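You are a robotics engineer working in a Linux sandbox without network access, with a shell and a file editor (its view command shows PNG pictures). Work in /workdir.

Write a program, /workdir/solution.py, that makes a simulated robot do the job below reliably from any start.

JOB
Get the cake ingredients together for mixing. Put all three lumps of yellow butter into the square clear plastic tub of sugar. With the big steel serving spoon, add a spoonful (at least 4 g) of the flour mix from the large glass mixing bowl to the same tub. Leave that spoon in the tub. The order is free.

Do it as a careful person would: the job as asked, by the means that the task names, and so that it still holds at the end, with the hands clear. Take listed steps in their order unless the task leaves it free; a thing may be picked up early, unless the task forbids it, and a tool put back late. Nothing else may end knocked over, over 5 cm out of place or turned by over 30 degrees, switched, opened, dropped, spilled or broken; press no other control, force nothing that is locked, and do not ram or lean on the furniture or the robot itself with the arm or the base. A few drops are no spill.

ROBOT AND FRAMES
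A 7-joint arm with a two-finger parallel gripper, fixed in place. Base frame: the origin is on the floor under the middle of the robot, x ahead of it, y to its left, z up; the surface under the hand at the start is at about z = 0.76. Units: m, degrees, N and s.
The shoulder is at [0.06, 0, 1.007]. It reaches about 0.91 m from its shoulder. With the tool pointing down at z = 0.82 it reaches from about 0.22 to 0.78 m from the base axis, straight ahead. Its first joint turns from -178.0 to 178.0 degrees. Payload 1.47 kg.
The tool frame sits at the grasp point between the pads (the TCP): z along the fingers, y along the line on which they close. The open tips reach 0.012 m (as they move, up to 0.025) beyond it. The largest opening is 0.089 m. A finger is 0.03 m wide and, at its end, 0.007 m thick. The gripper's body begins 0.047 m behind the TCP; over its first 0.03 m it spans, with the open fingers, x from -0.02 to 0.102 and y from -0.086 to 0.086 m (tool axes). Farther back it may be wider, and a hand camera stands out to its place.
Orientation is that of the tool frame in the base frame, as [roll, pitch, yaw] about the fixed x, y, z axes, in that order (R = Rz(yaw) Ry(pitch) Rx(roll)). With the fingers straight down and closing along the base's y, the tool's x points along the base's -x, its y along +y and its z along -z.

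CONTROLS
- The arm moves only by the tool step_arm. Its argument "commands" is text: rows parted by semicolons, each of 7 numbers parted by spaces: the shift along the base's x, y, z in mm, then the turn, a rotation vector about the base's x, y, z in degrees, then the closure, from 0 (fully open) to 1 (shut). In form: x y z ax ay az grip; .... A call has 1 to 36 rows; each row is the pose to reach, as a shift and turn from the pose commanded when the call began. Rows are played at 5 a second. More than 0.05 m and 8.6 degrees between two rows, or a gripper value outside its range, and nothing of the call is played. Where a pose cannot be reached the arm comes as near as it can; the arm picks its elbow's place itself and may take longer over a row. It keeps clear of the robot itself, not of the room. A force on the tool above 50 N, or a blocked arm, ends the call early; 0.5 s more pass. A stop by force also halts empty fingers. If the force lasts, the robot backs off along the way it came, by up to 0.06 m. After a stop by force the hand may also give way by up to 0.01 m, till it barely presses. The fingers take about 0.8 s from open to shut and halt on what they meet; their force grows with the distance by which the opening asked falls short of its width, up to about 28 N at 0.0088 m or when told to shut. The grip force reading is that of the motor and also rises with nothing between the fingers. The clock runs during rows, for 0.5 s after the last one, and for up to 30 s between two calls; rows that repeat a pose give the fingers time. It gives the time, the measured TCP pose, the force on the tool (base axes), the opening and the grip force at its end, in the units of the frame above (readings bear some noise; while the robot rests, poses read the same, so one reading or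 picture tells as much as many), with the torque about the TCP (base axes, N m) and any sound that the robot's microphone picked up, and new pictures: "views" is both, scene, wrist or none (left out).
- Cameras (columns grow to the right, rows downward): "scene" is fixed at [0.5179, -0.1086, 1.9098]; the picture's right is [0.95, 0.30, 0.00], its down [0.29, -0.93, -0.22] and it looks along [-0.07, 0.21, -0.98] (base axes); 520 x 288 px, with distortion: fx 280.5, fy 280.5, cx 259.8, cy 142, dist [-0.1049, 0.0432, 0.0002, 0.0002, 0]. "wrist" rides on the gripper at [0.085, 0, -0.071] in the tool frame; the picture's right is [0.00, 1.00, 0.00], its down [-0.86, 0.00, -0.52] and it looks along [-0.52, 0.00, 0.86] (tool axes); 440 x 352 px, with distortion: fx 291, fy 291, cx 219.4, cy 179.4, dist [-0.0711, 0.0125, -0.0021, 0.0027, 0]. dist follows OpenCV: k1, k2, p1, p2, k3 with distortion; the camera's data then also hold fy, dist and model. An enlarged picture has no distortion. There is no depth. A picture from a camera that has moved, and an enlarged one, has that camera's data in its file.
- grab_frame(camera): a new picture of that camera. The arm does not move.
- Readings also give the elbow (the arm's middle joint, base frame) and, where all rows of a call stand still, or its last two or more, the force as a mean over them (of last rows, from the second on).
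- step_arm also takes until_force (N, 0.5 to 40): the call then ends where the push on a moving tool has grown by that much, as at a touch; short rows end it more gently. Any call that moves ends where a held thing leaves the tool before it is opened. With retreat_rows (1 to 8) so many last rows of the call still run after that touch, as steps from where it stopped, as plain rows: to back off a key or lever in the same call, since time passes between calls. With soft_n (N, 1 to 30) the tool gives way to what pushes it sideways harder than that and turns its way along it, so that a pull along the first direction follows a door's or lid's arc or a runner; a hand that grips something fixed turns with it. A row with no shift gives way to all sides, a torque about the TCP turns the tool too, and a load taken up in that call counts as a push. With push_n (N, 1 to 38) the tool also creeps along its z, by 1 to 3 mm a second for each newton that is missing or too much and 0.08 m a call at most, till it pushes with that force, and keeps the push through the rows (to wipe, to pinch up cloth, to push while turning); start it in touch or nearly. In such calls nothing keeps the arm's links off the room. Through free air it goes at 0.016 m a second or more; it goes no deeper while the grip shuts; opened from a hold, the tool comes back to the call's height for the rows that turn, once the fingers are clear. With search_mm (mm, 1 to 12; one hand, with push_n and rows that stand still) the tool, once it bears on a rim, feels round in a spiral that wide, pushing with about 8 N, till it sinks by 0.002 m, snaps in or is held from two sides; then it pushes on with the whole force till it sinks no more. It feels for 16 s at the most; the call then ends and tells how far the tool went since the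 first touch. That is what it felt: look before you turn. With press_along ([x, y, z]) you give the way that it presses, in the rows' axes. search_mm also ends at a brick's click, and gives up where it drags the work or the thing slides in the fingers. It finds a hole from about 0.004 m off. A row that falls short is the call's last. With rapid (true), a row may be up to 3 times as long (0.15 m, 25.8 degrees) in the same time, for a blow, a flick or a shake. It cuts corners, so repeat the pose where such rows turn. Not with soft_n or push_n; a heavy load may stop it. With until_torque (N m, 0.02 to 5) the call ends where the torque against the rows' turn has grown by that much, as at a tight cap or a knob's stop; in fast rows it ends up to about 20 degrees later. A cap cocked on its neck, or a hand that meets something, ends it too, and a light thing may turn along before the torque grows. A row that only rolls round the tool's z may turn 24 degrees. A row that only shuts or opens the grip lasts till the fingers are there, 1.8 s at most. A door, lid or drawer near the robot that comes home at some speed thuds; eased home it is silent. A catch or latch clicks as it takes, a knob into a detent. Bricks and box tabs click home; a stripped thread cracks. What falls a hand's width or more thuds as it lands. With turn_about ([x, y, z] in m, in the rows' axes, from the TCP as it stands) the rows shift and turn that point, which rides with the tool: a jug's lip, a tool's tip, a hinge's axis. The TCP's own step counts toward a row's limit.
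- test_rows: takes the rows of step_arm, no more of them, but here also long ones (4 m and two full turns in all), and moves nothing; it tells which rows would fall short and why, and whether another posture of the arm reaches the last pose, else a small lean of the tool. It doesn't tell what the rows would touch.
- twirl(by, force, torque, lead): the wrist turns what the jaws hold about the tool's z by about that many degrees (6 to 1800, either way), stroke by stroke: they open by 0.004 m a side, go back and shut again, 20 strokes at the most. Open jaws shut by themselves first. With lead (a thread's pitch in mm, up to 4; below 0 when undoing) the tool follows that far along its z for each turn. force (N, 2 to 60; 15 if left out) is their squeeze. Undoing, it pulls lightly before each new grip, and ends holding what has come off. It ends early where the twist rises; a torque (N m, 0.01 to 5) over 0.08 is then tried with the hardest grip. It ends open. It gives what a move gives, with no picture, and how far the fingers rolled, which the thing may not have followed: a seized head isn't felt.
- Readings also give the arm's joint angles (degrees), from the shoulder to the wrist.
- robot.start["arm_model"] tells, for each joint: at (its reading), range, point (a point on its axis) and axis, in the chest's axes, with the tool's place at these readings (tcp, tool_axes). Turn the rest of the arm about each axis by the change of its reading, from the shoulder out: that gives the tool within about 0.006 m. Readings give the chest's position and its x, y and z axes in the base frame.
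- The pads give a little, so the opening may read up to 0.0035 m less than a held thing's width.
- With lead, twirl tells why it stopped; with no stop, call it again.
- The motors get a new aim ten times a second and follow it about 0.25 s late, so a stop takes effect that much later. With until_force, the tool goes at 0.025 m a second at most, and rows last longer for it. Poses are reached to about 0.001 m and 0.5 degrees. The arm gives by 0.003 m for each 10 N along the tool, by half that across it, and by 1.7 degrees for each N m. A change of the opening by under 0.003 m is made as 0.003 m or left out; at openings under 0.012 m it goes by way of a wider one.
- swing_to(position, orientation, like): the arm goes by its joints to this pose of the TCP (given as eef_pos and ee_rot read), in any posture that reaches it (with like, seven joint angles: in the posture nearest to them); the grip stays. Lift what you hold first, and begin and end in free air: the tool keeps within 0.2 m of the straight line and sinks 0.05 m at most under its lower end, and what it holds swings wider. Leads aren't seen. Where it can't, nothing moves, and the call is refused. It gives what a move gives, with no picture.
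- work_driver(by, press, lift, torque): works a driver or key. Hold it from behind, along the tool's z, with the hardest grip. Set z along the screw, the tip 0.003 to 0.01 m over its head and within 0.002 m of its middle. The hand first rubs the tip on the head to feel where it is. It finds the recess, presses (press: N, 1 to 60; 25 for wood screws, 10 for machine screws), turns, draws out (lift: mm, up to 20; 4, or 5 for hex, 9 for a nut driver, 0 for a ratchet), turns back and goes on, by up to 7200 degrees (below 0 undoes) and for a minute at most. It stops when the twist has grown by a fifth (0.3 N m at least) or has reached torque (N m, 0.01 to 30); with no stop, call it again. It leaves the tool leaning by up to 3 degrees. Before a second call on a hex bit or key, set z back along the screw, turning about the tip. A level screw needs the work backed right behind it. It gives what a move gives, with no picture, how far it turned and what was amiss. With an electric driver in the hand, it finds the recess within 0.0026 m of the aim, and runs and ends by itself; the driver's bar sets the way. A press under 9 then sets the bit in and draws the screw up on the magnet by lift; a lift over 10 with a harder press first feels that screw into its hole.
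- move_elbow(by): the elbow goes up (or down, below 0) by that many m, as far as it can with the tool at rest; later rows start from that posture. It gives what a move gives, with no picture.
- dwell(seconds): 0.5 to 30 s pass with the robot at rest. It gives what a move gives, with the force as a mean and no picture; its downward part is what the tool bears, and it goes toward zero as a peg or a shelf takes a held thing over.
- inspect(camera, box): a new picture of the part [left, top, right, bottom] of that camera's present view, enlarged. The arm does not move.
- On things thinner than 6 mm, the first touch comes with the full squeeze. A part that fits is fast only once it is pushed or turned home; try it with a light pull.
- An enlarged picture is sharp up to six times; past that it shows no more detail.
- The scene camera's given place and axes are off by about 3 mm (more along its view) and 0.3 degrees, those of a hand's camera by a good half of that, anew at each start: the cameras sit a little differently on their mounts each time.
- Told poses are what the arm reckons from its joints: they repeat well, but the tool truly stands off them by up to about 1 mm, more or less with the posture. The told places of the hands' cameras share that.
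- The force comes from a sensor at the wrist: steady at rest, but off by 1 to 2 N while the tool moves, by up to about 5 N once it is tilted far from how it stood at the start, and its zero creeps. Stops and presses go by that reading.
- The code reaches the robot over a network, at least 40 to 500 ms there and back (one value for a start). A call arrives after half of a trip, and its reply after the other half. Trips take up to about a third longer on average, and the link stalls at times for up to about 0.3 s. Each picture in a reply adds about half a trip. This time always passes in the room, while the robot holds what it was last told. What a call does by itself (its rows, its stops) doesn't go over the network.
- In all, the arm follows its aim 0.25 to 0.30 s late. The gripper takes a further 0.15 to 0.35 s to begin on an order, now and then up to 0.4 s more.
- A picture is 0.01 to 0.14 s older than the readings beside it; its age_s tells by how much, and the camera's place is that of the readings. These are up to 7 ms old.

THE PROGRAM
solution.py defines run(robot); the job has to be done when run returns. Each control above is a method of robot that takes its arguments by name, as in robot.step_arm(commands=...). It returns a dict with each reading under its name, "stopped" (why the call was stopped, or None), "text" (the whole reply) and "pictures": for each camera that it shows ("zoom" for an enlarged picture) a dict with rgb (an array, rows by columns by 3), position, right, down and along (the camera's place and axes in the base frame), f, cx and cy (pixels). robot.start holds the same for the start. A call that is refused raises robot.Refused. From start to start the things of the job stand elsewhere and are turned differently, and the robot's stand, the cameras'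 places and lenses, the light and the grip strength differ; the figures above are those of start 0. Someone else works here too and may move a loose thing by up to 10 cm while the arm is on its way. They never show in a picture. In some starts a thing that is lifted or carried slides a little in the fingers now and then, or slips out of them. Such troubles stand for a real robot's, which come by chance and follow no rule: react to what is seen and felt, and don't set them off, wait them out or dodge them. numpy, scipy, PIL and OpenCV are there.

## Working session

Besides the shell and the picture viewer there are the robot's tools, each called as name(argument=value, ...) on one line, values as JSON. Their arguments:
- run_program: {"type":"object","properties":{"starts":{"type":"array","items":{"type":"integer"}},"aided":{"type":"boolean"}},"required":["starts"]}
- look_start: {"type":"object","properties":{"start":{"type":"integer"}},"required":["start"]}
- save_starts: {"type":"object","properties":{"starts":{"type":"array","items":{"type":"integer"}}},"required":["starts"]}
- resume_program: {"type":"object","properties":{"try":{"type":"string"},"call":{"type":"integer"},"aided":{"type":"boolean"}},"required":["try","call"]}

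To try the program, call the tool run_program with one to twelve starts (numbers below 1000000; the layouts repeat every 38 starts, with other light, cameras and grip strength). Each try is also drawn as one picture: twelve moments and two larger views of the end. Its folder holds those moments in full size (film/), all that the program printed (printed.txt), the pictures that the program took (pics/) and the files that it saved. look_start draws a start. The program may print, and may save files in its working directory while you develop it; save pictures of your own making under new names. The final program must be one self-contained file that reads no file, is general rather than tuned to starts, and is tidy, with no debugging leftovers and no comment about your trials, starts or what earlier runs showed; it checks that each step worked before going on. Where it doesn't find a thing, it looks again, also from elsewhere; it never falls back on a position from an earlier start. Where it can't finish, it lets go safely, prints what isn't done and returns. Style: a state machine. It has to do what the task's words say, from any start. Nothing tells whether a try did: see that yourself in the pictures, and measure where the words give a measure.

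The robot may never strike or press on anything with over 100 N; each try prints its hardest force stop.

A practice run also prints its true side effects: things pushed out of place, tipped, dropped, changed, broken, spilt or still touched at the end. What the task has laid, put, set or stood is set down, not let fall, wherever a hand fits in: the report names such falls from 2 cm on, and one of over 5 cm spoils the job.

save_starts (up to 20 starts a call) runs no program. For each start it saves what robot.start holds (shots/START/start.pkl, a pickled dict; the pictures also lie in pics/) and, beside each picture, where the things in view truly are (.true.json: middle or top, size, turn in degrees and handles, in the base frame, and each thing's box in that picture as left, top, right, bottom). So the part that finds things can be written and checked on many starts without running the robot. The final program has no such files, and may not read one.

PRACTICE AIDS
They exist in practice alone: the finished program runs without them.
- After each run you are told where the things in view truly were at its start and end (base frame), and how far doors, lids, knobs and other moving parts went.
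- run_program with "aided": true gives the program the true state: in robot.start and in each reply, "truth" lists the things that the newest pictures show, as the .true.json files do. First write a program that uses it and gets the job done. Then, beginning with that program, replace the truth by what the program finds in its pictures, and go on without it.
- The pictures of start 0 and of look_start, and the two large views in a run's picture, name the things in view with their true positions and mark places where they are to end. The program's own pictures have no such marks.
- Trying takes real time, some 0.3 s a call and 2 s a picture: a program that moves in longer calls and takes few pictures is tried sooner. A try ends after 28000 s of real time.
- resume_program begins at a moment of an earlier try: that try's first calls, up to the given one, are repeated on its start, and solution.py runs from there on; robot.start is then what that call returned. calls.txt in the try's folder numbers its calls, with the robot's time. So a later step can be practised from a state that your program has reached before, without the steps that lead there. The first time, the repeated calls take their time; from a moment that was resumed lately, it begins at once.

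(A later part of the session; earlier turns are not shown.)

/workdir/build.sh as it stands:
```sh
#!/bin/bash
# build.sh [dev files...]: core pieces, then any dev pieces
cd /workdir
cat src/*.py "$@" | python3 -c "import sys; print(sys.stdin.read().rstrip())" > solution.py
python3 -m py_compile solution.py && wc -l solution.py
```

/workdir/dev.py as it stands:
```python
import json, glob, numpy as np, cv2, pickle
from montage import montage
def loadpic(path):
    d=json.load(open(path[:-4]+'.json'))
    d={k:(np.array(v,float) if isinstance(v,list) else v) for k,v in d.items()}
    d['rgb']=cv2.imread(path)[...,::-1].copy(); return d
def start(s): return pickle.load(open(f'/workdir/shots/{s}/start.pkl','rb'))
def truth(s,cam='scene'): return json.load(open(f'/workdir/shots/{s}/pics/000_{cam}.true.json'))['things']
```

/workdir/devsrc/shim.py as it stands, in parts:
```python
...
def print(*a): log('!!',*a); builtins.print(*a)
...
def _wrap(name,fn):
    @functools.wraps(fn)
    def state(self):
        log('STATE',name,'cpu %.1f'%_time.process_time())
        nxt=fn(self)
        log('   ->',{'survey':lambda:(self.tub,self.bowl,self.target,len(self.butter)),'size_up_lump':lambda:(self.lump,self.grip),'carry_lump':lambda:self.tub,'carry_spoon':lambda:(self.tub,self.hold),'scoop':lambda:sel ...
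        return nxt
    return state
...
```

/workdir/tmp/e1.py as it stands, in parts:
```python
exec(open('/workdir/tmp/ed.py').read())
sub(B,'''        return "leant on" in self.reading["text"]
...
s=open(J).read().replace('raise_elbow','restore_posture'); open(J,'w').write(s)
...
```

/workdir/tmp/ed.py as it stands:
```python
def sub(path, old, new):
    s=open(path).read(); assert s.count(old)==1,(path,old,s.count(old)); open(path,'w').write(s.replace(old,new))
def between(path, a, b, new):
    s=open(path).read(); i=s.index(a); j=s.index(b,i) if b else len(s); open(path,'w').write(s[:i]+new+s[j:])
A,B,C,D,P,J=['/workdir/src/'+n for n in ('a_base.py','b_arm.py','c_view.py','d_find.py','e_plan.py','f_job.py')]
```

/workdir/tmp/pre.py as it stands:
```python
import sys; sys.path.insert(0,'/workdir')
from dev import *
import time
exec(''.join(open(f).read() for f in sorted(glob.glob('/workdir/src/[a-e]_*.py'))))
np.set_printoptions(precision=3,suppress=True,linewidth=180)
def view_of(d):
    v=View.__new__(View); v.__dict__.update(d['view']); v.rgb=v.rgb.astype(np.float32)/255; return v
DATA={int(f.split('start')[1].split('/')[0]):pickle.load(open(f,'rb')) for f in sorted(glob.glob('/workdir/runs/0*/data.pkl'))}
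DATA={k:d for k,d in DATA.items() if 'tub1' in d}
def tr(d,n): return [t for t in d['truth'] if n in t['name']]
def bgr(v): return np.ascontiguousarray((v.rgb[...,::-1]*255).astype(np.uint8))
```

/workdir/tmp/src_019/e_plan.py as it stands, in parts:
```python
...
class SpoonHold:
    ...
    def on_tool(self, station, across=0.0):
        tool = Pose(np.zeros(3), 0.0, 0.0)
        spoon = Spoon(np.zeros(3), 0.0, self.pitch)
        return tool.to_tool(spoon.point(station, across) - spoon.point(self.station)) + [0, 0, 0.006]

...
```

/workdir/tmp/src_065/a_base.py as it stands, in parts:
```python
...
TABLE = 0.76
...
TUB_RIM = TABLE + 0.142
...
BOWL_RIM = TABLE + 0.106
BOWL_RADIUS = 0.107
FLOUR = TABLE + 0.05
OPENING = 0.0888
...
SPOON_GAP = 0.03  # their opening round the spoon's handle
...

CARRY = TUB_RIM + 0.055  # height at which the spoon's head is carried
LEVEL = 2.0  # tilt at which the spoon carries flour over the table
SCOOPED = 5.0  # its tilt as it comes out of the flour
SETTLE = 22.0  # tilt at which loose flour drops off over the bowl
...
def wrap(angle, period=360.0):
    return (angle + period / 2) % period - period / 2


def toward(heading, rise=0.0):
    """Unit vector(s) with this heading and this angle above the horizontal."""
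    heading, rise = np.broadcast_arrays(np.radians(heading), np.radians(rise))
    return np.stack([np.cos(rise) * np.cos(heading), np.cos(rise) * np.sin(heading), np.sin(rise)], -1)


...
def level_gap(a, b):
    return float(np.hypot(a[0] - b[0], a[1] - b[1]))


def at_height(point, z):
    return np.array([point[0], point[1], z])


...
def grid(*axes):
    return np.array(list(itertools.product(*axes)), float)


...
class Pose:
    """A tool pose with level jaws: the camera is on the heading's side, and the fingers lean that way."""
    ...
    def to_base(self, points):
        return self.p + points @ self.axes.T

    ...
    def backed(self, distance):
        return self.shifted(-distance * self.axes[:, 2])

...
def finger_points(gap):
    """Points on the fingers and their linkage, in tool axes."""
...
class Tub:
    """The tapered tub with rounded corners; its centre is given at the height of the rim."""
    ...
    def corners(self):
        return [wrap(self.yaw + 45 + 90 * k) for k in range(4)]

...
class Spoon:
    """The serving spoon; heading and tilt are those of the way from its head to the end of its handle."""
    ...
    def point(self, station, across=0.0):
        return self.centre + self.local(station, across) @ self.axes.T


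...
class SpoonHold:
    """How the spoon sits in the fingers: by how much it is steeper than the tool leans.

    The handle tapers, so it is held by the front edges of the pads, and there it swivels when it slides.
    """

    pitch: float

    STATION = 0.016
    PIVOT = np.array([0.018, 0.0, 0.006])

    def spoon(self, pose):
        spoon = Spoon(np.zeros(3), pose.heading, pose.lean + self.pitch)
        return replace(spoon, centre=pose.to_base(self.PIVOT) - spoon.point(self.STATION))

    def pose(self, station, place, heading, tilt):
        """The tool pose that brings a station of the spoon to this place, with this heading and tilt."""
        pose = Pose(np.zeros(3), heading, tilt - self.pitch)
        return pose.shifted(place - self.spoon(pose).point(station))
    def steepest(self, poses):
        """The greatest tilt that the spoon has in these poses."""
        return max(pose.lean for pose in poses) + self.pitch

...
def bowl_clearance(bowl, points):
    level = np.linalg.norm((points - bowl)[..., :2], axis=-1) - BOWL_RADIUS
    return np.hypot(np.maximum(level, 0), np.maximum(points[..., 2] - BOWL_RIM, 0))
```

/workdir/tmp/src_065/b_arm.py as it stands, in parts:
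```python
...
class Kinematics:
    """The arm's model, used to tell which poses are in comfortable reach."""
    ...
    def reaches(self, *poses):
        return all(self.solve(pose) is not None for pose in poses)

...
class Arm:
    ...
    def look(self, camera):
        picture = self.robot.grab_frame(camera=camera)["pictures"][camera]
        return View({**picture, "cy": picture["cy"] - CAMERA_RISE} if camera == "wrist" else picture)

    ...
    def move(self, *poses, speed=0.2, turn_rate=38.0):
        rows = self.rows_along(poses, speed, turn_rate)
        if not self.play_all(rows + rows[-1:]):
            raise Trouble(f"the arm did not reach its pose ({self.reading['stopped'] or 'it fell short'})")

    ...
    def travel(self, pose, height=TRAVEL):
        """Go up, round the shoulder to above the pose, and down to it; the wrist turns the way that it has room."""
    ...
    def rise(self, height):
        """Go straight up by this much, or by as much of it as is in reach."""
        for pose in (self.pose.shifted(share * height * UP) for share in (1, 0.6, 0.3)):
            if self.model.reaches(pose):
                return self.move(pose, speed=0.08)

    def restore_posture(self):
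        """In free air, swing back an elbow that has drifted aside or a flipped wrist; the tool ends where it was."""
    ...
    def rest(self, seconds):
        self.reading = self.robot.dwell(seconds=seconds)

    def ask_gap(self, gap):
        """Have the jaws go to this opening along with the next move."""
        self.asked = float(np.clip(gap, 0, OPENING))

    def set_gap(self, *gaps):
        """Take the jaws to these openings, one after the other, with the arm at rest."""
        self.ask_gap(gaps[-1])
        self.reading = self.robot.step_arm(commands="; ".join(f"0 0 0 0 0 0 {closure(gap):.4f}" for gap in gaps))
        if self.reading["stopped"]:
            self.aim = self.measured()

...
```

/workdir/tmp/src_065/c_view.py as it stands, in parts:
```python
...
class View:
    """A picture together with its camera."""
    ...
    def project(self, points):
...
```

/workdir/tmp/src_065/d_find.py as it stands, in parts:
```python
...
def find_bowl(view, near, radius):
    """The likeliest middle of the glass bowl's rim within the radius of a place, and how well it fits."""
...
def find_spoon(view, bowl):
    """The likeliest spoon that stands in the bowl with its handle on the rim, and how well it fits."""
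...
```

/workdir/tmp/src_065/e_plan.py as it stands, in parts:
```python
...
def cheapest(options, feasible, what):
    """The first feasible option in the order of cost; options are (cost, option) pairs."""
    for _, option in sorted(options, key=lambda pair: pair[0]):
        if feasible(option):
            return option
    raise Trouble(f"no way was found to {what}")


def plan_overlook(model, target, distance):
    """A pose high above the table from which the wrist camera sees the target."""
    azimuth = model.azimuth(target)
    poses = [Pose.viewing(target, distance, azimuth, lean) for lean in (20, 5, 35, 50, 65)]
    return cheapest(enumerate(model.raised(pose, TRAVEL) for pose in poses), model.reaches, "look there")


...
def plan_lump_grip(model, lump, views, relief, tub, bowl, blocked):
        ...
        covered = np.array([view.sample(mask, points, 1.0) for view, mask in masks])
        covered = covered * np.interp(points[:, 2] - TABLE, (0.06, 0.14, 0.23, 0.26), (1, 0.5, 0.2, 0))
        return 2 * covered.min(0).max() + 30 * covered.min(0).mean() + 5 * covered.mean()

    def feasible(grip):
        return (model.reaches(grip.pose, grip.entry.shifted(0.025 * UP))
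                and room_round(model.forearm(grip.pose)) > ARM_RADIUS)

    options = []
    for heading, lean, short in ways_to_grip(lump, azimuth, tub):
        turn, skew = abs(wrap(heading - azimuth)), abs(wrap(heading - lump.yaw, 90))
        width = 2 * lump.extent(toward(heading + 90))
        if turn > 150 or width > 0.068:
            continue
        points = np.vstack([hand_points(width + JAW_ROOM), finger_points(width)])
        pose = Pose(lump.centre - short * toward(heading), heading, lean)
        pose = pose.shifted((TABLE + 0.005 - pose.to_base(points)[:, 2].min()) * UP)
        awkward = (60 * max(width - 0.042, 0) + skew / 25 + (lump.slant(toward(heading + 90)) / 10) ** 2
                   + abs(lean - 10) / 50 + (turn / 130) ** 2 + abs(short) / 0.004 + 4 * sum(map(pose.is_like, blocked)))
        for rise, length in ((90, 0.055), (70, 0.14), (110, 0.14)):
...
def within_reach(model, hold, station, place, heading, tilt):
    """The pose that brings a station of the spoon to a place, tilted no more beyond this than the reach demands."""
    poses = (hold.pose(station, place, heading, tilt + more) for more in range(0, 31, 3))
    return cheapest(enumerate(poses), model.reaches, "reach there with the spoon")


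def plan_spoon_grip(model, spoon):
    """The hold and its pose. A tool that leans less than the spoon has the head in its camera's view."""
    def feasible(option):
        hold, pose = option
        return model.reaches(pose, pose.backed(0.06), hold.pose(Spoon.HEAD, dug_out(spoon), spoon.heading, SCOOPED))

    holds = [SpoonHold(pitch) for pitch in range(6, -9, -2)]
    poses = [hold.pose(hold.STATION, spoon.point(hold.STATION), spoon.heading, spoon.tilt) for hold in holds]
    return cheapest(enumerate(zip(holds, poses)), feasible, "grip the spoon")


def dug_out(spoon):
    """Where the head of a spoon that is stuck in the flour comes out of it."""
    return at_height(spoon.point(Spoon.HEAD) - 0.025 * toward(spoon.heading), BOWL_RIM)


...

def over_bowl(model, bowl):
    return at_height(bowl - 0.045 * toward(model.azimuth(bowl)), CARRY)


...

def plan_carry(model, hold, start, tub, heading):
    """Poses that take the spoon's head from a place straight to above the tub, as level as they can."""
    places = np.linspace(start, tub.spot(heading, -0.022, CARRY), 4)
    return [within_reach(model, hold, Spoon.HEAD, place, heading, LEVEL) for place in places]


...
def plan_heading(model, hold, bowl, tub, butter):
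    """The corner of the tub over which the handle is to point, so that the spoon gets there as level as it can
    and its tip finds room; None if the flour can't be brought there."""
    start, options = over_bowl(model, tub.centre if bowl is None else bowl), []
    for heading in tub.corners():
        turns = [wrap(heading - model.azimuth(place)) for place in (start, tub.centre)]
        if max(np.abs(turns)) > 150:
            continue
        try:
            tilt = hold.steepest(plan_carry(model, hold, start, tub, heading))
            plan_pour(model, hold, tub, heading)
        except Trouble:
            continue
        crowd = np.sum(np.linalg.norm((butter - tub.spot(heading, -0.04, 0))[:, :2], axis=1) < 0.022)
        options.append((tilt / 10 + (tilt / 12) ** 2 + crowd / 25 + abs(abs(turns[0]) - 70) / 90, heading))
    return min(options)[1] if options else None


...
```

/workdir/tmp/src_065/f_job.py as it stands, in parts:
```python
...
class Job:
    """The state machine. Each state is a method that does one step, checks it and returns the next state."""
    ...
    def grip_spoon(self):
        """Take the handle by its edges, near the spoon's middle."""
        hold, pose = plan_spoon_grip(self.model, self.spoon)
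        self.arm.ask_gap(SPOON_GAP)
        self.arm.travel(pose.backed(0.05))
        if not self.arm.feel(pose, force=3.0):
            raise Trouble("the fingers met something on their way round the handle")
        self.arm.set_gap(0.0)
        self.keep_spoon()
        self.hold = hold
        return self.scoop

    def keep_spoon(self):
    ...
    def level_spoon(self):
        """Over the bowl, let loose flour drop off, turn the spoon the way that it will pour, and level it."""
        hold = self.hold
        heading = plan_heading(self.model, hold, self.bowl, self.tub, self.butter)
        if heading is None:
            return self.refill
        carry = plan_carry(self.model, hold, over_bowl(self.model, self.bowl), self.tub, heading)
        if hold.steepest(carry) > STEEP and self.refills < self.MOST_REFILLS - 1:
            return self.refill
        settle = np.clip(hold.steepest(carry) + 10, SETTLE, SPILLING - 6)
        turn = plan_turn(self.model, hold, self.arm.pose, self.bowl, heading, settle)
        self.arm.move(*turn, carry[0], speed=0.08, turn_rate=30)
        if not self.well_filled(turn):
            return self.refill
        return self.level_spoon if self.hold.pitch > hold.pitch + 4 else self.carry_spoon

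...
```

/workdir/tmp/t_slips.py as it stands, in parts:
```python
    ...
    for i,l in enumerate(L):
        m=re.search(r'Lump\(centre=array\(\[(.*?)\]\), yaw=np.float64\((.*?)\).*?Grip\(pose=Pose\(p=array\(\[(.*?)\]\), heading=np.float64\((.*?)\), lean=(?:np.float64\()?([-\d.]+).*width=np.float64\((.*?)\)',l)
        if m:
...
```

```bash
cd /workdir && python - <<'E'
exec(open('tmp/ed.py').read())
sub(A,'''    """How the spoon sits in the fingers: by how much it is steeper than the tool leans.

    The handle tapers, so it is held by the front edges of the pads, and there it swivels when it slides.
    """

    pitch: float

    STATION = 0.016
    PIVOT = np.array([0.018, 0.0, 0.006])
''','''    """How the spoon sits in the fingers: by how much it is steeper than the tool leans, and where it is held.

    The handle tapers, so it is held by the front edges of the pads, and there it swivels when it slides.
    """

    pitch: float
    station: float = BALANCE

    PIVOT = np.array([0.018, 0.0, 0.006])
''')
sub(A,"spoon.point(self.STATION))","spoon.point(self.station))")
sub(A,'''CARRY = TUB_RIM''','''BALANCE = 0.016  # station on the spoon's handle at which it is held to carry flour
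CARRY = TUB_RIM''')
sub(A,'''    return np.hypot(np.maximum(level, 0), np.maximum(points[..., 2] - BOWL_RIM, 0))
''','''    return np.hypot(np.maximum(level, 0), np.maximum(points[..., 2] - BOWL_RIM, 0))


def glass_clearance(bowl, points):
    """Distance from the bowl's wall, within it or without."""
    wall = np.interp(points[..., 2], (FLOUR, BOWL_RIM), (BOWL_RADIUS - 0.017, BOWL_RADIUS - 0.004))
    level = np.abs(np.linalg.norm((points - bowl)[..., :2], axis=-1) - wall) - 0.004
    return np.hypot(np.maximum(level, 0), np.maximum(points[..., 2] - BOWL_RIM, 0))
''')
between(P,'def plan_spoon_grip','def dug_out','''def plan_spoon_grip(model, spoon, bowl):
    """The hold and its pose: at the spoon's balance, or as near to it as the bowl's rim lets the fingers come.

    A tool that leans less than the spoon has the head in its camera's view.
    """
    fingers = np.vstack([finger_points(SPOON_GAP), finger_points(0.01)])

    def feasible(option):
        hold, pose = option
        lifted = hold.pose(Spoon.HEAD, dug_out(spoon), spoon.heading, SCOOPED if hold.station == BALANCE else 40)
        return (glass_clearance(bowl, pose.to_base(fingers)).min() > 0.004
                and model.reaches(pose, pose.backed(0.06), lifted))

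    holds = [SpoonHold(pitch, BALANCE + more) for more, pitch in grid(np.arange(0, 0.1, 0.01), range(6, -15, -2))]
    poses = [hold.pose(hold.station, spoon.point(hold.station), spoon.heading, spoon.tilt) for hold in holds]
    return cheapest(enumerate(zip(holds, poses)), feasible, "grip the spoon")


''')
between(P,'def over_bowl','def plan_carry','''def over_bowl(model, bowl, heading):
    """A place for the spoon's head at which both it and the fingers are over the bowl, on its near side."""
    across = toward(heading + 90)
    inward = -0.025 * across * (across @ toward(model.azimuth(bowl)))
    return at_height(bowl - 0.045 * toward(heading) + inward, CARRY)


def plan_turn(model, hold, pose, bowl, heading, tilt=SETTLE):
    """Poses that raise the spoon over the bowl and turn it to this heading."""
    azimuth = model.azimuth(bowl)
    first, last = (azimuth + wrap(one - azimuth) for one in (pose.heading, heading))
    return [within_reach(model, hold, Spoon.HEAD, over_bowl(model, bowl, one), one, tilt)
            for one in np.linspace(first, last, int(abs(last - first) / 20) + 2)]


''')
sub(P,'''    start, options = over_bowl(model, tub.centre if bowl is None else bowl), []
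    for heading in tub.corners():
''','''    options = []
    for heading in tub.corners():
        start = over_bowl(model, tub.centre if bowl is None else bowl, heading)
''')
sub(J,"over_bowl(self.model, self.bowl), self.tub, heading)","over_bowl(self.model, self.bowl, heading), self.tub, heading)")
sub(J,"plan_spoon_grip(self.model, self.spoon)","plan_spoon_grip(self.model, self.spoon, self.bowl)")
sub(J,'''        self.hold = hold
        return self.scoop
''','''        self.hold = hold
        return self.scoop if hold.station == BALANCE else self.refill
''')
E
cat > tmp/t_head.py <<'E'
exec(open('/workdir/tmp/pre.py').read())
old={}; exec(''.join(open(f).read() for f in sorted(glob.glob('tmp/src_065/[a-e]_*.py'))),old)
model=Kinematics(start(5))
for k in range(38):
    T=truth(k); 
    try:
        t=[x for x in T if 'plastic tub' in x['name']][0]; tub=Tub(at_height(t['centre'],TUB_RIM),t['yaw'])
        bowl=at_height([x for x in T if 'glass mixing' in x['name']][0]['centre'],BOWL_RIM)
    except IndexError: print(k,'hidden'); continue
    out=[]
    sp=Spoon(bowl+[0.048,0.007,-0.033],7,33)
    for pitch in (8,16):
      for ns in (old,globals()):
        hold=ns['SpoonHold'](pitch); h=ns['plan_heading'](model,hold,bowl,tub,np.zeros((0,3)))
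        if h is None: out.append(None); continue
        st=ns['over_bowl'](model,bowl) if ns is old else over_bowl(model,bowl,h)
        c=ns['plan_carry'](model,hold,st,tub,h); tu=ns['plan_turn'](model,hold,Pose(bowl,7),bowl,h)
        out.append((round(wrap(h-model.azimuth(bowl))),round(hold.steepest(c)),round(hold.steepest(tu)),round(1000*level_gap(c[0].p,bowl))))
    print(k,bowl[:2].round(2),out,plan_spoon_grip(model,sp,bowl)[0])
E
python tmp/t_head.py | sed 's/np.float64//g'
```

```text
0 [ 0.65 -0.07] [(68, 2, 22, 81), (68, 2, 22, 47), (68, 2, 22, 82), (68, 2, 22, 48)] SpoonHold(pitch=(6.0), station=(0.016))
1 [ 0.65 -0.12] [(57, 2, 22, 72), (57, 2, 22, 46), (57, 2, 22, 73), (57, 2, 22, 47)] SpoonHold(pitch=(6.0), station=(0.016))
2 [ 0.65 -0.12] [(-66, 2, 22, 79), (-66, 2, 22, 46), (-66, 2, 22, 80), (-66, 2, 22, 48)] SpoonHold(pitch=(6.0), station=(0.016))
3 [ 0.65 -0.12] [(-84, 2, 22, 92), (-84, 2, 22, 47), (-84, 2, 22, 93), (-84, 2, 22, 49)] SpoonHold(pitch=(6.0), station=(0.016))
4 [ 0.65 -0.07] [(-51, 2, 22, 67), (-51, 2, 22, 45), (-51, 2, 22, 68), (-51, 2, 22, 46)] SpoonHold(pitch=(6.0), station=(0.016))
5 [ 0.7  -0.02] [(-88, 2, 22, 95), (-88, 2, 22, 48), (-88, 2, 22, 97), (-88, 2, 22, 49)] SpoonHold(pitch=(6.0), station=(0.016))
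6 [ 0.65 -0.27] [(52, 2, 22, 68), (52, 2, 22, 45), (-128, 2, 22, 120), (-128, 2, 22, 46)] SpoonHold(pitch=(6.0), station=(0.016))
7 [ 0.65 -0.12] [(88, 2, 22, 95), (88, 2, 22, 48), (88, 2, 22, 96), (88, 2, 22, 49)] SpoonHold(pitch=(6.0), station=(0.016))
8 [ 0.65 -0.07] [(-49, 2, 22, 65), (-49, 2, 22, 45), (-49, 2, 22, 66), (-49, 2, 22, 46)] SpoonHold(pitch=(6.0), station=(0.016))
9 [ 0.65 -0.27] [(-84, 2, 22, 92), (-84, 2, 22, 47), (-84, 2, 22, 93), (-84, 2, 22, 49)] SpoonHold(pitch=(6.0), station=(0.016))
10 [ 0.7  -0.02] [(-78, 2, 22, 88), (-78, 2, 22, 47), (-78, 2, 22, 89), (-78, 2, 22, 48)] SpoonHold(pitch=(6.0), station=(0.016))
11 [ 0.65 -0.07] [(-52, 2, 22, 67), (-52, 2, 22, 45), (-52, 2, 22, 68), (-52, 2, 22, 46)] SpoonHold(pitch=(6.0), station=(0.016))
12 [ 0.65 -0.12] [(-68, 2, 22, 80), (-68, 2, 22, 47), (-68, 2, 22, 81), (-68, 2, 22, 48)] SpoonHold(pitch=(6.0), station=(0.016))
13 [ 0.65 -0.12] [(45, 2, 22, 62), (45, 2, 22, 44), (45, 2, 22, 64), (45, 2, 22, 45)] SpoonHold(pitch=(6.0), station=(0.016))
14 [ 0.7  -0.12] [(89, 2, 22, 96), (89, 2, 22, 48), (89, 2, 22, 97), (89, 2, 22, 49)] SpoonHold(pitch=(6.0), station=(0.016))
15 [ 0.7  -0.12] [(-85, 2, 22, 93), (-85, 2, 22, 47), (-85, 2, 22, 94), (-85, 2, 22, 49)] SpoonHold(pitch=(6.0), station=(0.016))
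16 [ 0.65 -0.12] [(-49, 2, 22, 65), (-49, 2, 22, 45), (-49, 2, 22, 66), (-49, 2, 22, 46)] SpoonHold(pitch=(6.0), station=(0.016))
17 [ 0.65 -0.07] [(76, 2, 22, 87), (76, 2, 22, 47), (76, 2, 22, 88), (76, 2, 22, 48)] SpoonHold(pitch=(6.0), station=(0.016))
18 [ 0.65 -0.12] [(56, 2, 22, 71), (56, 2, 22, 45), (56, 2, 22, 72), (56, 2, 22, 47)] SpoonHold(pitch=(6.0), station=(0.016))
19 [ 0.65 -0.12] [(78, 2, 22, 88), (78, 2, 22, 47), (78, 2, 22, 89), (78, 2, 22, 48)] SpoonHold(pitch=(6.0), station=(0.016))
20 [ 0.65 -0.02] [(61, 2, 22, 75), (61, 2, 22, 46), (61, 2, 22, 76), (61, 2, 22, 47)] SpoonHold(pitch=(6.0), station=(0.016))
21 [ 0.7  -0.12] [(46, 5, 22, 62), (46, 5, 22, 43), (136, 2, 22, 123), (136, 2, 22, 45)] SpoonHold(pitch=(6.0), station=(0.016))
22 [ 0.65 -0.27] [(62, 2, 22, 76), (62, 2, 22, 46), (-118, 2, 22, 115), (62, 5, 22, 46)] SpoonHold(pitch=(6.0), station=(0.016))
23 [ 0.65 -0.02] [(77, 2, 22, 87), (77, 2, 22, 47), (77, 2, 22, 88), (77, 2, 22, 48)] SpoonHold(pitch=(6.0), station=(0.016))
24 [ 0.65 -0.12] [(-48, 2, 22, 65), (-48, 2, 22, 44), (-48, 2, 22, 66), (-48, 2, 22, 46)] SpoonHold(pitch=(6.0), station=(0.016))
25 [ 0.65 -0.07] [(56, 2, 22, 71), (56, 2, 22, 45), (56, 2, 22, 72), (56, 2, 22, 47)] SpoonHold(pitch=(6.0), station=(0.016))
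26 [ 0.65 -0.07] [(56, 2, 22, 71), (56, 2, 22, 45), (-34, 2, 22, 55), (-34, 2, 22, 44)] SpoonHold(pitch=(6.0), station=(0.016))
27 [ 0.65 -0.07] [(52, 2, 22, 68), (52, 2, 22, 45), (52, 2, 22, 69), (52, 2, 22, 46)] SpoonHold(pitch=(6.0), station=(0.016))
28 [ 0.65 -0.02] [(62, 2, 22, 75), (62, 2, 22, 46), (-28, 5, 22, 51), (-28, 5, 22, 42)] SpoonHold(pitch=(6.0), station=(0.016))
29 [ 0.65 -0.02] [(-71, 2, 22, 83), (-71, 2, 22, 47), (-71, 2, 22, 84), (-71, 2, 22, 48)] SpoonHold(pitch=(6.0), station=(0.016))
30 [ 0.7  -0.12] [(-65, 2, 22, 78), (-65, 2, 22, 46), (115, 2, 22, 113), (-65, 5, 22, 46)] SpoonHold(pitch=(6.0), station=(0.016))
31 [0.51 0.49] [(59, 20, 22, 73), (59, 20, 22, 46), (59, 29, 22, 70), (59, 29, 22, 43)] SpoonHold(pitch=(6.0), station=(0.016))
32 [ 0.7  -0.07] [(68, 2, 22, 80), (68, 2, 22, 47), (68, 2, 22, 81), (68, 2, 22, 48)] SpoonHold(pitch=(6.0), station=(0.016))
33 [ 0.65 -0.07] [(57, 2, 22, 72), (57, 2, 22, 46), (57, 2, 22, 73), (57, 2, 22, 47)] SpoonHold(pitch=(6.0), station=(0.016))
34 [ 0.7  -0.07] [(73, 5, 22, 84), (73, 5, 22, 47), (73, 14, 22, 85), (73, 14, 22, 48)] SpoonHold(pitch=(6.0), station=(0.016))
35 [ 0.6  -0.32] [(-87, 2, 22, 94), (-87, 2, 22, 48), (-87, 2, 22, 95), (-87, 2, 22, 49)] SpoonHold(pitch=(6.0), station=(0.016))
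36 [ 0.65 -0.07] [(-63, 2, 22, 76), (-63, 2, 22, 46), (-63, 2, 22, 77), (-63, 2, 22, 47)] SpoonHold(pitch=(6.0), station=(0.016))
37 [-0.02 -0.65] [(-48, 8, 22, 64), (-48, 8, 22, 44), (-48, 17, 22, 61), (-48, 17, 22, 40)] SpoonHold(pitch=(6.0), station=(0.016))
```

```bash
cd /workdir && cat > devsrc/drops.py <<'E'
import pickle
_D=[]; _rng=[None]
def _pack(v): return {**v.__dict__,'rgb':(v.rgb*255).round().astype(np.uint8)}
def _true(job):
    t=[t for t in job.robot.truth if 'serving spoon' in t['name']][0]
    return Spoon(np.array(t['centre']),wrap(t['yaw']+180),float(t['tilt']))
def SETUP(job):
    job.lumps_in=3; job.MOST_REFILLS=20
    _rng[0]=np.random.default_rng(int(1e4*job.robot.start['pictures']['scene']['rgb'].mean()))
def _size_up(self):
    self.arm.ask_gap(OPENING)
    self.arm.travel(plan_overlook(self.model,self.bowl,0.34)); self.arm.restore_posture()
    views=[self.arm.look('wrist')]; sp=_true(self)
    self.bowl,score=find_bowl(views[0],self.bowl,0.12)
    mid=sp.point(0.04)
    for side in (-1,1):
        self.arm.travel(plan_overlook(self.model,mid+side*0.04*toward(sp.heading+90),0.3)); views.append(self.arm.look('wrist'))
    _D.append(dict(views=[_pack(v) for v in views],bowl=self.bowl,spoon=sp.__dict__)); pickle.dump(_D,open('drops.pkl','wb'))
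    builtins.print('spoon',(sp.centre-self.bowl).round(3),round(sp.heading),sp.tilt)
    if len(_D)>=5 or level_gap(sp.centre,self.bowl)>0.16: return None
    self.spoon=sp
    return self.grip_spoon
Job.size_up_spoon=_wrap('size_up_spoon',_size_up)
def _level(self):
    r=_rng[0]; hold=self.hold
    heading=self.model.azimuth(self.bowl)+r.uniform(-90,90)
    turn=plan_turn(self.model,hold,self.arm.pose,self.bowl,heading,r.choice([22,22,45,62]))
    k=r.integers(0,len(turn)+1)
    if k: self.arm.move(*turn[:k],speed=0.08,turn_rate=30)
    else: self.arm.rise(0.03)
    builtins.print('drop at',k,len(turn),round(self.hold.spoon(self.arm.pose).tilt))
    self.arm.set_gap(0.02); self.hold=None; self.arm.rest(1.0); self.arm.rise(0.07)
    return self.size_up_spoon
Job.level_spoon=_wrap('level_spoon',_level)
E
./build.sh devsrc/shim.py devsrc/spoon_only.py devsrc/drops.py
```

```text
1789 solution.py
```

run_program(starts=[0,5,6,14,31,37,276,283], aided=true)

```text
start 0: the program ran to its end; ended at 132 s after 72 calls; force stops 0; side effects: none; picture: runs/067_start0/film.png
truly, at the start (base frame, m): butter piece middle [0.321, 0.377, 0.784], turned 103.0 degrees; clear plastic tub middle [0.593, 0.16, 0.831], turned 107.0 degrees; butter piece middle [0.673, 0.537, 0.789], turned -97.0 degrees; butter piece middle [0.437, 0.208, 0.782], turned -145.0 degrees; steel serving spoon middle [0.702, -0.06, 0.833], turned -173.0 degrees; large glass mixing bowl middle [0.654, -0.067, 0.813], turned -90.0 degrees
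truly, at the end (base frame, m): butter piece middle [0.321, 0.377, 0.784], turned 103.0 degrees; clear plastic tub middle [0.593, 0.16, 0.831], turned 107.0 degrees; butter piece middle [0.673, 0.537, 0.789], turned -97.0 degrees; butter piece middle [0.437, 0.208, 0.782], turned -145.0 degrees; steel serving spoon middle [0.693, -0.081, 0.839], turned 167.0 degrees; large glass mixing bowl middle [0.654, -0.067, 0.813], turned -90.0 degrees; baking powder lid middle [0.794, 0.002, 0.857], turned -105.0 degrees; white baking powder tub middle [0.794, 0.002, 0.81], turned -105.0 degrees; narrow steel measuring cup middle [0.86, -0.041, 0.791], turned -15.0 degrees; gold butter wrapper middle [0.798, 0.101, 0.788], turned -112.0 degrees; wide steel measuring cup middle [0.945, 0.052, 0.808], turned -116.0 degrees; strawberry middle [0.817, 0.214, 0.788], turned -168.0 degrees; black measuring spoon middle [0.864, 0.161, 0.768], turned -82.0 degrees; strawberry middle [0.797, 0.228, 0.78], turned -134.0 degrees; strawberry middle [0.848, 0.24, 0.804], turned -108.0 degrees; strawberry middle [0.838, 0.224, 0.78], turned 172.0 degrees
spoon [ 0.048  0.008 -0.033] 7 33.0
drop at 3 4 22
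spoon [ 0.03   0.038 -0.026] 35 27.0
drop at 2 4 62
spoon [ 0.04   0.02  -0.027] 16 27.0
drop at 3 4 45
spoon [ 0.042 -0.018 -0.026] -15 27.0
drop at 0 2 7
spoon [ 0.039 -0.013 -0.027] -13 25.0
Not done. Not known to be in the tub: a spoonful of flour, the spoon.

start 5: the program ran to its end; ended at 126 s after 72 calls; force stops 0; side effects: none; picture: runs/067_start5/film.png
truly, at the start (base frame, m): butter piece middle [0.671, 0.375, 0.784], turned -32.0 degrees; clear plastic tub middle [0.531, 0.201, 0.831], turned -45.0 degrees; butter piece middle [0.729, 0.296, 0.789], turned -2.0 degrees; butter piece middle [0.585, 0.582, 0.782], turned 121.0 degrees; steel serving spoon middle [0.752, -0.01, 0.833], turned -173.0 degrees; large glass mixing bowl middle [0.704, -0.017, 0.813], turned -90.0 degrees
truly, at the end (base frame, m): butter piece middle [0.671, 0.375, 0.784], turned -32.0 degrees; clear plastic tub middle [0.531, 0.201, 0.831], turned -45.0 degrees; butter piece middle [0.729, 0.296, 0.789], turned -2.0 degrees; butter piece middle [0.585, 0.582, 0.782], turned 121.0 degrees; steel serving spoon middle [0.714, 0.03, 0.84], turned -123.0 degrees; large glass mixing bowl middle [0.704, -0.017, 0.813], turned -90.0 degrees; baking powder lid middle [0.844, 0.052, 0.857], turned -105.0 degrees; white baking powder tub middle [0.844, 0.052, 0.81], turned -105.0 degrees; gold butter wrapper middle [0.848, 0.151, 0.788], turned -112.0 degrees; narrow steel measuring cup middle [0.91, 0.009, 0.791], turned -15.0 degrees; strawberry middle [0.867, 0.264, 0.788], turned -168.0 degrees; strawberry middle [0.847, 0.278, 0.78], turned -134.0 degrees; salt mill plunger middle [0.768, 0.4, 0.878], slid to -0.0 (shut 0.0, open 0.016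); strawberry middle [0.826, 0.31, 0.781], turned 8.0 degrees; strawberry middle [0.898, 0.29, 0.804], turned -108.0 degrees; strawberry middle [0.864, 0.299, 0.784], turned -62.0 degrees
truly, parts that move: salt mill plunger slides from 0 (shut) to 16 (open) mm: -0 at the start, -0 to -0 on the way, -0 at the end
spoon [ 0.045  0.008 -0.033] 7 33.0
drop at 2 2 22
spoon [ 0.043 -0.006 -0.027] -3 30.0
drop at 1 6 62
spoon [ 0.041 -0.004 -0.026] -4 26.0
drop at 5 5 22
spoon [ 0.008  0.048 -0.024] 59 25.0
drop at 1 2 22
spoon [ 0.007  0.047 -0.026] 57 26.0
Not done. Not known to be in the tub: a spoonful of flour, the spoon.

start 6: the program ran to its end; ended at 136 s after 73 calls; force stops 0; side effects: something was spilt; picture: runs/067_start6/film.png
truly, at the start (base frame, m): butter piece middle [0.275, 0.17, 0.784], turned 104.0 degrees; clear plastic tub middle [0.532, -0.023, 0.831], turned 73.0 degrees; butter piece middle [0.641, 0.014, 0.789], turned -4.0 degrees; butter piece middle [0.763, 0.285, 0.782], turned -143.0 degrees; steel serving spoon middle [0.702, -0.26, 0.833], turned -173.0 degrees; large glass mixing bowl middle [0.654, -0.267, 0.813], turned -90.0 degrees
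truly, at the end (base frame, m): butter piece middle [0.275, 0.17, 0.784], turned 104.0 degrees; clear plastic tub middle [0.532, -0.023, 0.831], turned 73.0 degrees; butter piece middle [0.641, 0.014, 0.789], turned -4.0 degrees; butter piece middle [0.763, 0.285, 0.782], turned -143.0 degrees; steel serving spoon middle [0.698, -0.351, 0.853], turned 129.0 degrees; large glass mixing bowl middle [0.654, -0.267, 0.813], turned -90.0 degrees; baking powder lid middle [0.794, -0.198, 0.857], turned -105.0 degrees; white baking powder tub middle [0.794, -0.198, 0.81], turned -105.0 degrees; narrow steel measuring cup middle [0.86, -0.241, 0.791], turned -15.0 degrees; gold butter wrapper middle [0.798, -0.099, 0.788], turned -112.0 degrees; wide steel measuring cup middle [0.945, -0.148, 0.808], turned -116.0 degrees
spoon [ 0.047  0.007 -0.033] 7 33.0
drop at 3 6 45
spoon [ 0.033 -0.026 -0.025] -32 24.0
drop at 2 4 45
spoon [ 0.028 -0.044 -0.024] -43 27.0
drop at 1 3 45
spoon [ 0.03  -0.036 -0.027] -41 28.0
drop at 2 4 22
spoon [ 0.043 -0.084 -0.013] -51 42.0
Not done. Not known to be in the tub: a spoonful of flour, the spoon.

start 14: the program ran to its end; ended at 121 s after 71 calls; force stops 0; side effects: something was spilt; picture: runs/067_start14/film.png
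truly, at the start (base frame, m): butter piece middle [0.438, 0.429, 0.784], turned -94.0 degrees; clear plastic tub middle [0.535, 0.126, 0.831], turned 34.0 degrees; butter piece middle [0.722, 0.388, 0.789], turned -130.0 degrees; butter piece middle [0.753, 0.044, 0.782], turned -70.0 degrees; steel serving spoon middle [0.752, -0.11, 0.833], turned -173.0 degrees; large glass mixing bowl middle [0.704, -0.117, 0.813], turned -90.0 degrees
truly, at the end (base frame, m): butter piece middle [0.438, 0.429, 0.784], turned -94.0 degrees; clear plastic tub middle [0.535, 0.126, 0.831], turned 34.0 degrees; butter piece middle [0.722, 0.388, 0.789], turned -130.0 degrees; butter piece middle [0.753, 0.044, 0.782], turned -70.0 degrees; steel serving spoon middle [0.724, -0.071, 0.841], turned -138.0 degrees; large glass mixing bowl middle [0.704, -0.117, 0.813], turned -90.0 degrees; baking powder lid middle [0.844, -0.048, 0.857], turned -105.0 degrees; white baking powder tub middle [0.844, -0.048, 0.81], turned -105.0 degrees; gold butter wrapper middle [0.848, 0.051, 0.788], turned -112.0 degrees; narrow steel measuring cup middle [0.91, -0.091, 0.791], turned -15.0 degrees; strawberry middle [0.867, 0.164, 0.788], turned -168.0 degrees; strawberry middle [0.847, 0.178, 0.78], turned -134.0 degrees; strawberry middle [0.826, 0.21, 0.781], turned 8.0 degrees; strawberry middle [0.898, 0.19, 0.804], turned -108.0 degrees; strawberry middle [0.864, 0.199, 0.784], turned -62.0 degrees; strawberry middle [0.888, 0.174, 0.78], turned 172.0 degrees
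spoon [ 0.051  0.005 -0.033] 7 33.0
drop at 2 4 62
spoon [ 0.04   0.027 -0.027] 24 27.0
drop at 1 4 22
spoon [ 0.034  0.025 -0.028] 26 26.0
drop at 1 2 22
spoon [ 0.039  0.031 -0.025] 24 26.0
drop at 2 2 22
spoon [ 0.023  0.044 -0.025] 42 26.0
Not done. Not known to be in the tub: a spoonful of flour, the spoon.

start 31: the program ran to its end; ended at 129 s after 71 calls; force stops 0; side effects: none; picture: runs/067_start31/film.png
truly, at the start (base frame, m): butter piece middle [0.123, 0.603, 0.784], turned 51.0 degrees; clear plastic tub middle [0.345, 0.61, 0.831], turned -29.0 degrees; butter piece middle [0.016, 0.876, 0.789], turned -89.0 degrees; butter piece middle [0.076, 0.556, 0.782], turned -152.0 degrees; steel serving spoon middle [0.539, 0.525, 0.833], turned -128.0 degrees; large glass mixing bowl middle [0.51, 0.486, 0.813], turned -45.0 degrees
truly, at the end (base frame, m): butter piece middle [0.123, 0.603, 0.784], turned 51.0 degrees; clear plastic tub middle [0.345, 0.61, 0.831], turned -29.0 degrees; butter piece middle [0.016, 0.876, 0.789], turned -89.0 degrees; butter piece middle [0.076, 0.556, 0.782], turned -152.0 degrees; steel serving spoon middle [0.521, 0.531, 0.839], turned -117.0 degrees; large glass mixing bowl middle [0.51, 0.486, 0.813], turned -45.0 degrees; baking powder lid middle [0.56, 0.634, 0.857], turned -60.0 degrees; white baking powder tub middle [0.56, 0.634, 0.81], turned -60.0 degrees; gold butter wrapper middle [0.493, 0.707, 0.788], turned -67.0 degrees; narrow steel measuring cup middle [0.637, 0.65, 0.791], turned 30.0 degrees; strawberry middle [0.426, 0.8, 0.788], turned -123.0 degrees; strawberry middle [0.402, 0.795, 0.78], turned -89.0 degrees; black measuring spoon middle [0.497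, 0.796, 0.768], turned -37.0 degrees; wide steel measuring cup middle [0.631, 0.775, 0.808], turned -71.0 degrees; strawberry middle [0.43, 0.84, 0.804], turned -63.0 degrees; strawberry middle [0.434, 0.822, 0.78], turned -143.0 degrees
spoon [ 0.033  0.04  -0.033] 52 33.0
drop at 1 2 45
spoon [ 0.028  0.041 -0.025] 52 25.0
drop at 2 6 22
spoon [ 0.042  0.028 -0.026] 37 26.0
drop at 3 4 45
spoon [ 0.014  0.048 -0.028] 64 28.0
drop at 1 2 22
spoon [ 0.013  0.046 -0.027] 63 28.0
Not done. Not known to be in the tub: a spoonful of flour, the spoon.

start 37: the program ran to its end; ended at 135 s after 71 calls; force stops 0; side effects: something was spilt; picture: runs/067_start37/film.png
truly, at the start (base frame, m): butter piece middle [0.435, -0.626, 0.784], turned 59.0 degrees; clear plastic tub middle [0.219, -0.635, 0.831], turned 170.0 degrees; butter piece middle [0.634, -0.611, 0.789], turned 170.0 degrees; butter piece middle [0.367, -0.638, 0.782], turned 93.0 degrees; steel serving spoon middle [-0.01, -0.702, 0.833], turned 97.0 degrees; large glass mixing bowl middle [-0.017, -0.654, 0.813], turned 180.0 degrees
truly, at the end (base frame, m): butter piece middle [0.435, -0.626, 0.784], turned 59.0 degrees; clear plastic tub middle [0.219, -0.635, 0.831], turned 170.0 degrees; butter piece middle [0.634, -0.611, 0.789], turned 170.0 degrees; butter piece middle [0.367, -0.638, 0.782], turned 93.0 degrees; steel serving spoon middle [0.029, -0.678, 0.841], turned 131.0 degrees; large glass mixing bowl middle [-0.017, -0.654, 0.813], turned 180.0 degrees; baking powder lid middle [0.051, -0.794, 0.857], turned 165.0 degrees; white baking powder tub middle [0.051, -0.794, 0.81], turned 165.0 degrees; gold butter wrapper middle [0.151, -0.798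, 0.788], turned 158.0 degrees; narrow steel measuring cup middle [0.009, -0.86, 0.791], turned -105.0 degrees; strawberry middle [0.264, -0.817, 0.788], turned 102.0 degrees; strawberry middle [0.277, -0.797, 0.78], turned 136.0 degrees; salt mill plunger middle [0.4, -0.718, 0.878], slid to -0.0 (shut 0.0, open 0.016); strawberry middle [0.29, -0.848, 0.804], turned 162.0 degrees; strawberry middle [0.31, -0.776, 0.781], turned -82.0 degrees; strawberry middle [0.299, -0.814, 0.784], turned -152.0 degrees
truly, parts that move: salt mill plunger slides from 0 (shut) to 16 (open) mm: -0 at the start, -0 to -0 on the way, -0 at the end
spoon [ 0.005 -0.05  -0.033] -83 33.0
drop at 0 5 9
spoon [ 0.004 -0.045 -0.026] -82 26.0
drop at 3 4 45
spoon [ 0.038 -0.031 -0.024] -57 25.0
drop at 3 3 45
spoon [ 0.054 -0.009 -0.024] -31 27.0
drop at 2 8 22
spoon [ 0.044 -0.026 -0.025] -49 27.0
Not done. Not known to be in the tub: a spoonful of flour, the spoon.

start 276: the program ran to its end; ended at 134 s after 73 calls; force stops 0; side effects: none; picture: runs/067_start276/film.png
truly, at the start (base frame, m): butter piece middle [0.529, 0.471, 0.784], turned 84.0 degrees; clear plastic tub middle [0.492, 0.192, 0.831], turned -125.0 degrees; butter piece middle [0.691, 0.305, 0.789], turned 103.0 degrees; butter piece middle [0.711, 0.5, 0.782], turned -33.0 degrees; steel serving spoon middle [0.752, -0.01, 0.833], turned -173.0 degrees; large glass mixing bowl middle [0.704, -0.017, 0.813], turned -90.0 degrees
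truly, at the end (base frame, m): butter piece middle [0.529, 0.471, 0.784], turned 84.0 degrees; clear plastic tub middle [0.492, 0.192, 0.831], turned -125.0 degrees; butter piece middle [0.691, 0.305, 0.789], turned 103.0 degrees; butter piece middle [0.711, 0.5, 0.782], turned -33.0 degrees; steel serving spoon middle [0.747, -0.015, 0.84], turned -176.0 degrees; large glass mixing bowl middle [0.704, -0.017, 0.813], turned -90.0 degrees; baking powder lid middle [0.844, 0.052, 0.857], turned -105.0 degrees; white baking powder tub middle [0.844, 0.052, 0.81], turned -105.0 degrees; narrow steel measuring cup middle [0.91, 0.009, 0.791], turned -15.0 degrees; gold butter wrapper middle [0.848, 0.151, 0.788], turned -112.0 degrees; wide steel measuring cup middle [0.995, 0.102, 0.808], turned -116.0 degrees; strawberry middle [0.867, 0.264, 0.788], turned -168.0 degrees; black measuring spoon middle [0.914, 0.211, 0.768], turned -82.0 degrees; strawberry middle [0.847, 0.278, 0.78], turned -134.0 degrees; strawberry middle [0.898, 0.29, 0.804], turned -108.0 degrees; strawberry middle [0.888, 0.274, 0.78], turned 172.0 degrees
truly, parts that move: salt mill plunger slides from 0 (shut) to 16 (open) mm: -0 at the start, -0 to -0 on the way, -0 at the end
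spoon [ 0.05   0.008 -0.033] 7 33.0
drop at 0 4 21
spoon [ 0.043  0.007 -0.028] 8 26.0
drop at 0 2 5
spoon [ 0.045  0.007 -0.027] 9 26.0
drop at 3 4 22
spoon [ 0.028  0.038 -0.026] 36 26.0
drop at 3 6 22
spoon [ 0.046  0.002 -0.026] 4 25.0
Not done. Not known to be in the tub: a spoonful of flour, the spoon.

start 283: the program ran to its end; ended at 147 s after 76 calls; force stops 0; side effects: none; picture: runs/067_start283/film.png
truly, at the start (base frame, m): butter piece middle [0.341, 0.314, 0.784], turned -88.0 degrees; clear plastic tub middle [0.579, 0.17, 0.831], turned -65.0 degrees; butter piece middle [0.553, 0.472, 0.789], turned -165.0 degrees; butter piece middle [0.656, 0.386, 0.782], turned 165.0 degrees; steel serving spoon middle [0.702, -0.06, 0.833], turned -173.0 degrees; large glass mixing bowl middle [0.654, -0.067, 0.813], turned -90.0 degrees
truly, at the end (base frame, m): butter piece middle [0.341, 0.314, 0.784], turned -88.0 degrees; clear plastic tub middle [0.579, 0.17, 0.831], turned -65.0 degrees; butter piece middle [0.553, 0.472, 0.789], turned -165.0 degrees; butter piece middle [0.656, 0.386, 0.782], turned 165.0 degrees; steel serving spoon middle [0.657, -0.149, 0.847], turned 94.0 degrees; large glass mixing bowl middle [0.654, -0.067, 0.813], turned -90.0 degrees; baking powder lid middle [0.794, 0.002, 0.857], turned -105.0 degrees; white baking powder tub middle [0.794, 0.002, 0.81], turned -105.0 degrees; narrow steel measuring cup middle [0.86, -0.041, 0.791], turned -15.0 degrees; gold butter wrapper middle [0.798, 0.101, 0.788], turned -112.0 degrees; wide steel measuring cup middle [0.945, 0.051, 0.808], turned -116.0 degrees
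spoon [ 0.05   0.006 -0.033] 7 33.0
drop at 0 3 9
spoon [ 0.044  0.007 -0.028] 8 27.0
drop at 2 4 22
spoon [ 0.035  0.027 -0.028] 24 27.0
drop at 3 4 22
spoon [ 0.045 -0.006 -0.027] -2 27.0
spoon [ 0.006 -0.084 -0.019] -86 38.0
Not done. Not known to be in the tub: a spoonful of flour, the spoon.
```

```bash
cd /workdir && cat > tmp/dropset.py <<'E'
exec(open('/workdir/tmp/pre.py').read())
def unpack(d):
    v=View.__new__(View); v.__dict__.update(d); v.rgb=v.rgb.astype(np.float32)/255; return v
SET=[]
for f in sorted(glob.glob('/workdir/runs/*/drops.pkl')):
    for k,d in enumerate(pickle.load(open(f,'rb'))):
        SET.append((f.split('/')[-2]+'.%d'%k,[unpack(v) for v in d['views']],d['bowl'],Spoon(**d['spoon'])))
def drawn(v,*spoons):
    im=bgr(v)
    for sp,c in zip(spoons,((0,255,0),(0,0,255))):
        for st in (Spoon.TIP,-0.045,0.016,0.07,Spoon.END): cv2.circle(im,tuple(v.project(sp.point(st)).round().astype(int)),2,c,1)
    return im
E
cat > tmp/t_d1.py <<'E'
exec(open('/workdir/tmp/dropset.py').read())
pick=[s for s in SET if s[0] in ('067_start6.4','067_start37.3','067_start283.4','067_start14.2')]
cv2.imwrite('tmp/m.png',np.vstack([np.hstack([drawn(s[1][k],s[3]) for s in pick]) for k in range(3)]))
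for n,views,bowl,t in SET:
    sp,sc=find_spoon(views[0],bowl)
    print(n,round(sc,2),(1000*(sp.point(0.016)-t.point(0.016))@t.axes).round(1),round(wrap(sp.heading-t.heading)),round(sp.tilt-t.tilt),'| tip',round(t.point(Spoon.TIP)[2]-TABLE,3))
E
python tmp/t_d1.py
```

```text
067_start0.0 0.75 [-0.6  0.5  0.6] -1 1 | tip 0.007
067_start0.1 0.63 [-3.9  0.2 -4.7] -2 7 | tip 0.025
067_start0.2 0.63 [ 9.1  1.2 -6.5] -2 8 | tip 0.024
067_start0.3 0.84 [-4.  -0.8 -5.2] 1 6 | tip 0.025
067_start0.4 0.83 [-3.3 -1.  -5.2] 1 8 | tip 0.028
067_start14.0 0.7 [-1.4  3.1  1.6] -1 1 | tip 0.007
067_start14.1 0.59 [12.4  4.5 -5.6] -4 9 | tip 0.024
067_start14.2 0.61 [17.5  3.5 -6.7] -2 10 | tip 0.025
067_start14.3 0.61 [12.4  2.7 -6.4] -3 11 | tip 0.028
067_start14.4 0.68 [-0.2  1.8 -5.4] 0 8 | tip 0.028
067_start276.0 0.72 [-1.1  0.6  1.4] 0 1 | tip 0.007
067_start276.1 0.75 [-0.9  0.2 -3.9] -2 7 | tip 0.025
067_start276.2 0.76 [-2.3  0.3 -4.3] -1 7 | tip 0.026
067_start276.3 0.65 [-4.6  4.2 -4.5] -4 7 | tip 0.027
067_start276.4 0.75 [-5.4  0.  -4.4] -1 8 | tip 0.029
067_start283.0 0.74 [-3.2  3.4  1.8] 0 0 | tip 0.007
067_start283.1 0.77 [-3.9  3.4 -3.4] -1 6 | tip 0.023
067_start283.2 0.6 [ 8.3  0.8 -5.4] 6 8 | tip 0.023
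067_start283.3 0.74 [-7.5  3.  -3.7] 0 6 | tip 0.024
067_start283.4 0.6 [-8.7 -2.6  2. ] -2 1 | tip 0.012
067_start31.0 0.73 [-1.   2.5  1.8] 0 1 | tip 0.007
067_start31.1 0.78 [-1.6  2.  -4.7] -1 9 | tip 0.03
067_start31.2 0.81 [-5.3  0.9 -3.2] 1 8 | tip 0.027
067_start31.3 0.54 [10.9  3.  -4.3] -3 8 | tip 0.021
067_start31.4 0.55 [13.5  2.9 -6.4] -2 9 | tip 0.022
067_start37.0 0.71 [-1.   4.   1.3] 0 1 | tip 0.007
067_start37.1 0.78 [-1.3  3.7 -5.4] -1 8 | tip 0.027
067_start37.2 0.64 [-5.7  5.1 -5.7] -4 8 | tip 0.031
067_start37.3 0.59 [-0.7  1.1 -5.1] 1 8 | tip 0.027
067_start37.4 0.63 [-2.2  5.1 -4.9] -4 7 | tip 0.026
067_start5.0 0.73 [ 0.9  0.8 -0.9] -1 0 | tip 0.007
067_start5.1 0.76 [-3.1  2.4 -5.8] 1 3 | tip 0.019
067_start5.2 0.82 [-4.3  1.3 -6.1] 0 7 | tip 0.027
067_start5.3 0.6 [-2.1 -1.1 -6.5] 0 9 | tip 0.031
067_start5.4 0.58 [-2.7 -1.1 -5.2] 0 7 | tip 0.027
067_start6.0 0.75 [ 0.5  0.7 -0.1] -1 1 | tip 0.007
067_start6.1 0.93 [-3.6 -0.7 -6.7] 1 9 | tip 0.032
067_start6.2 0.8 [-0.6 -0.5 -5.4] 0 8 | tip 0.027
067_start6.3 0.79 [-0.8  0.3 -4.7] 0 6 | tip 0.022
067_start6.4 0.34 [-46.9   9.9  13.2] -7 -9 | tip 0.012
```

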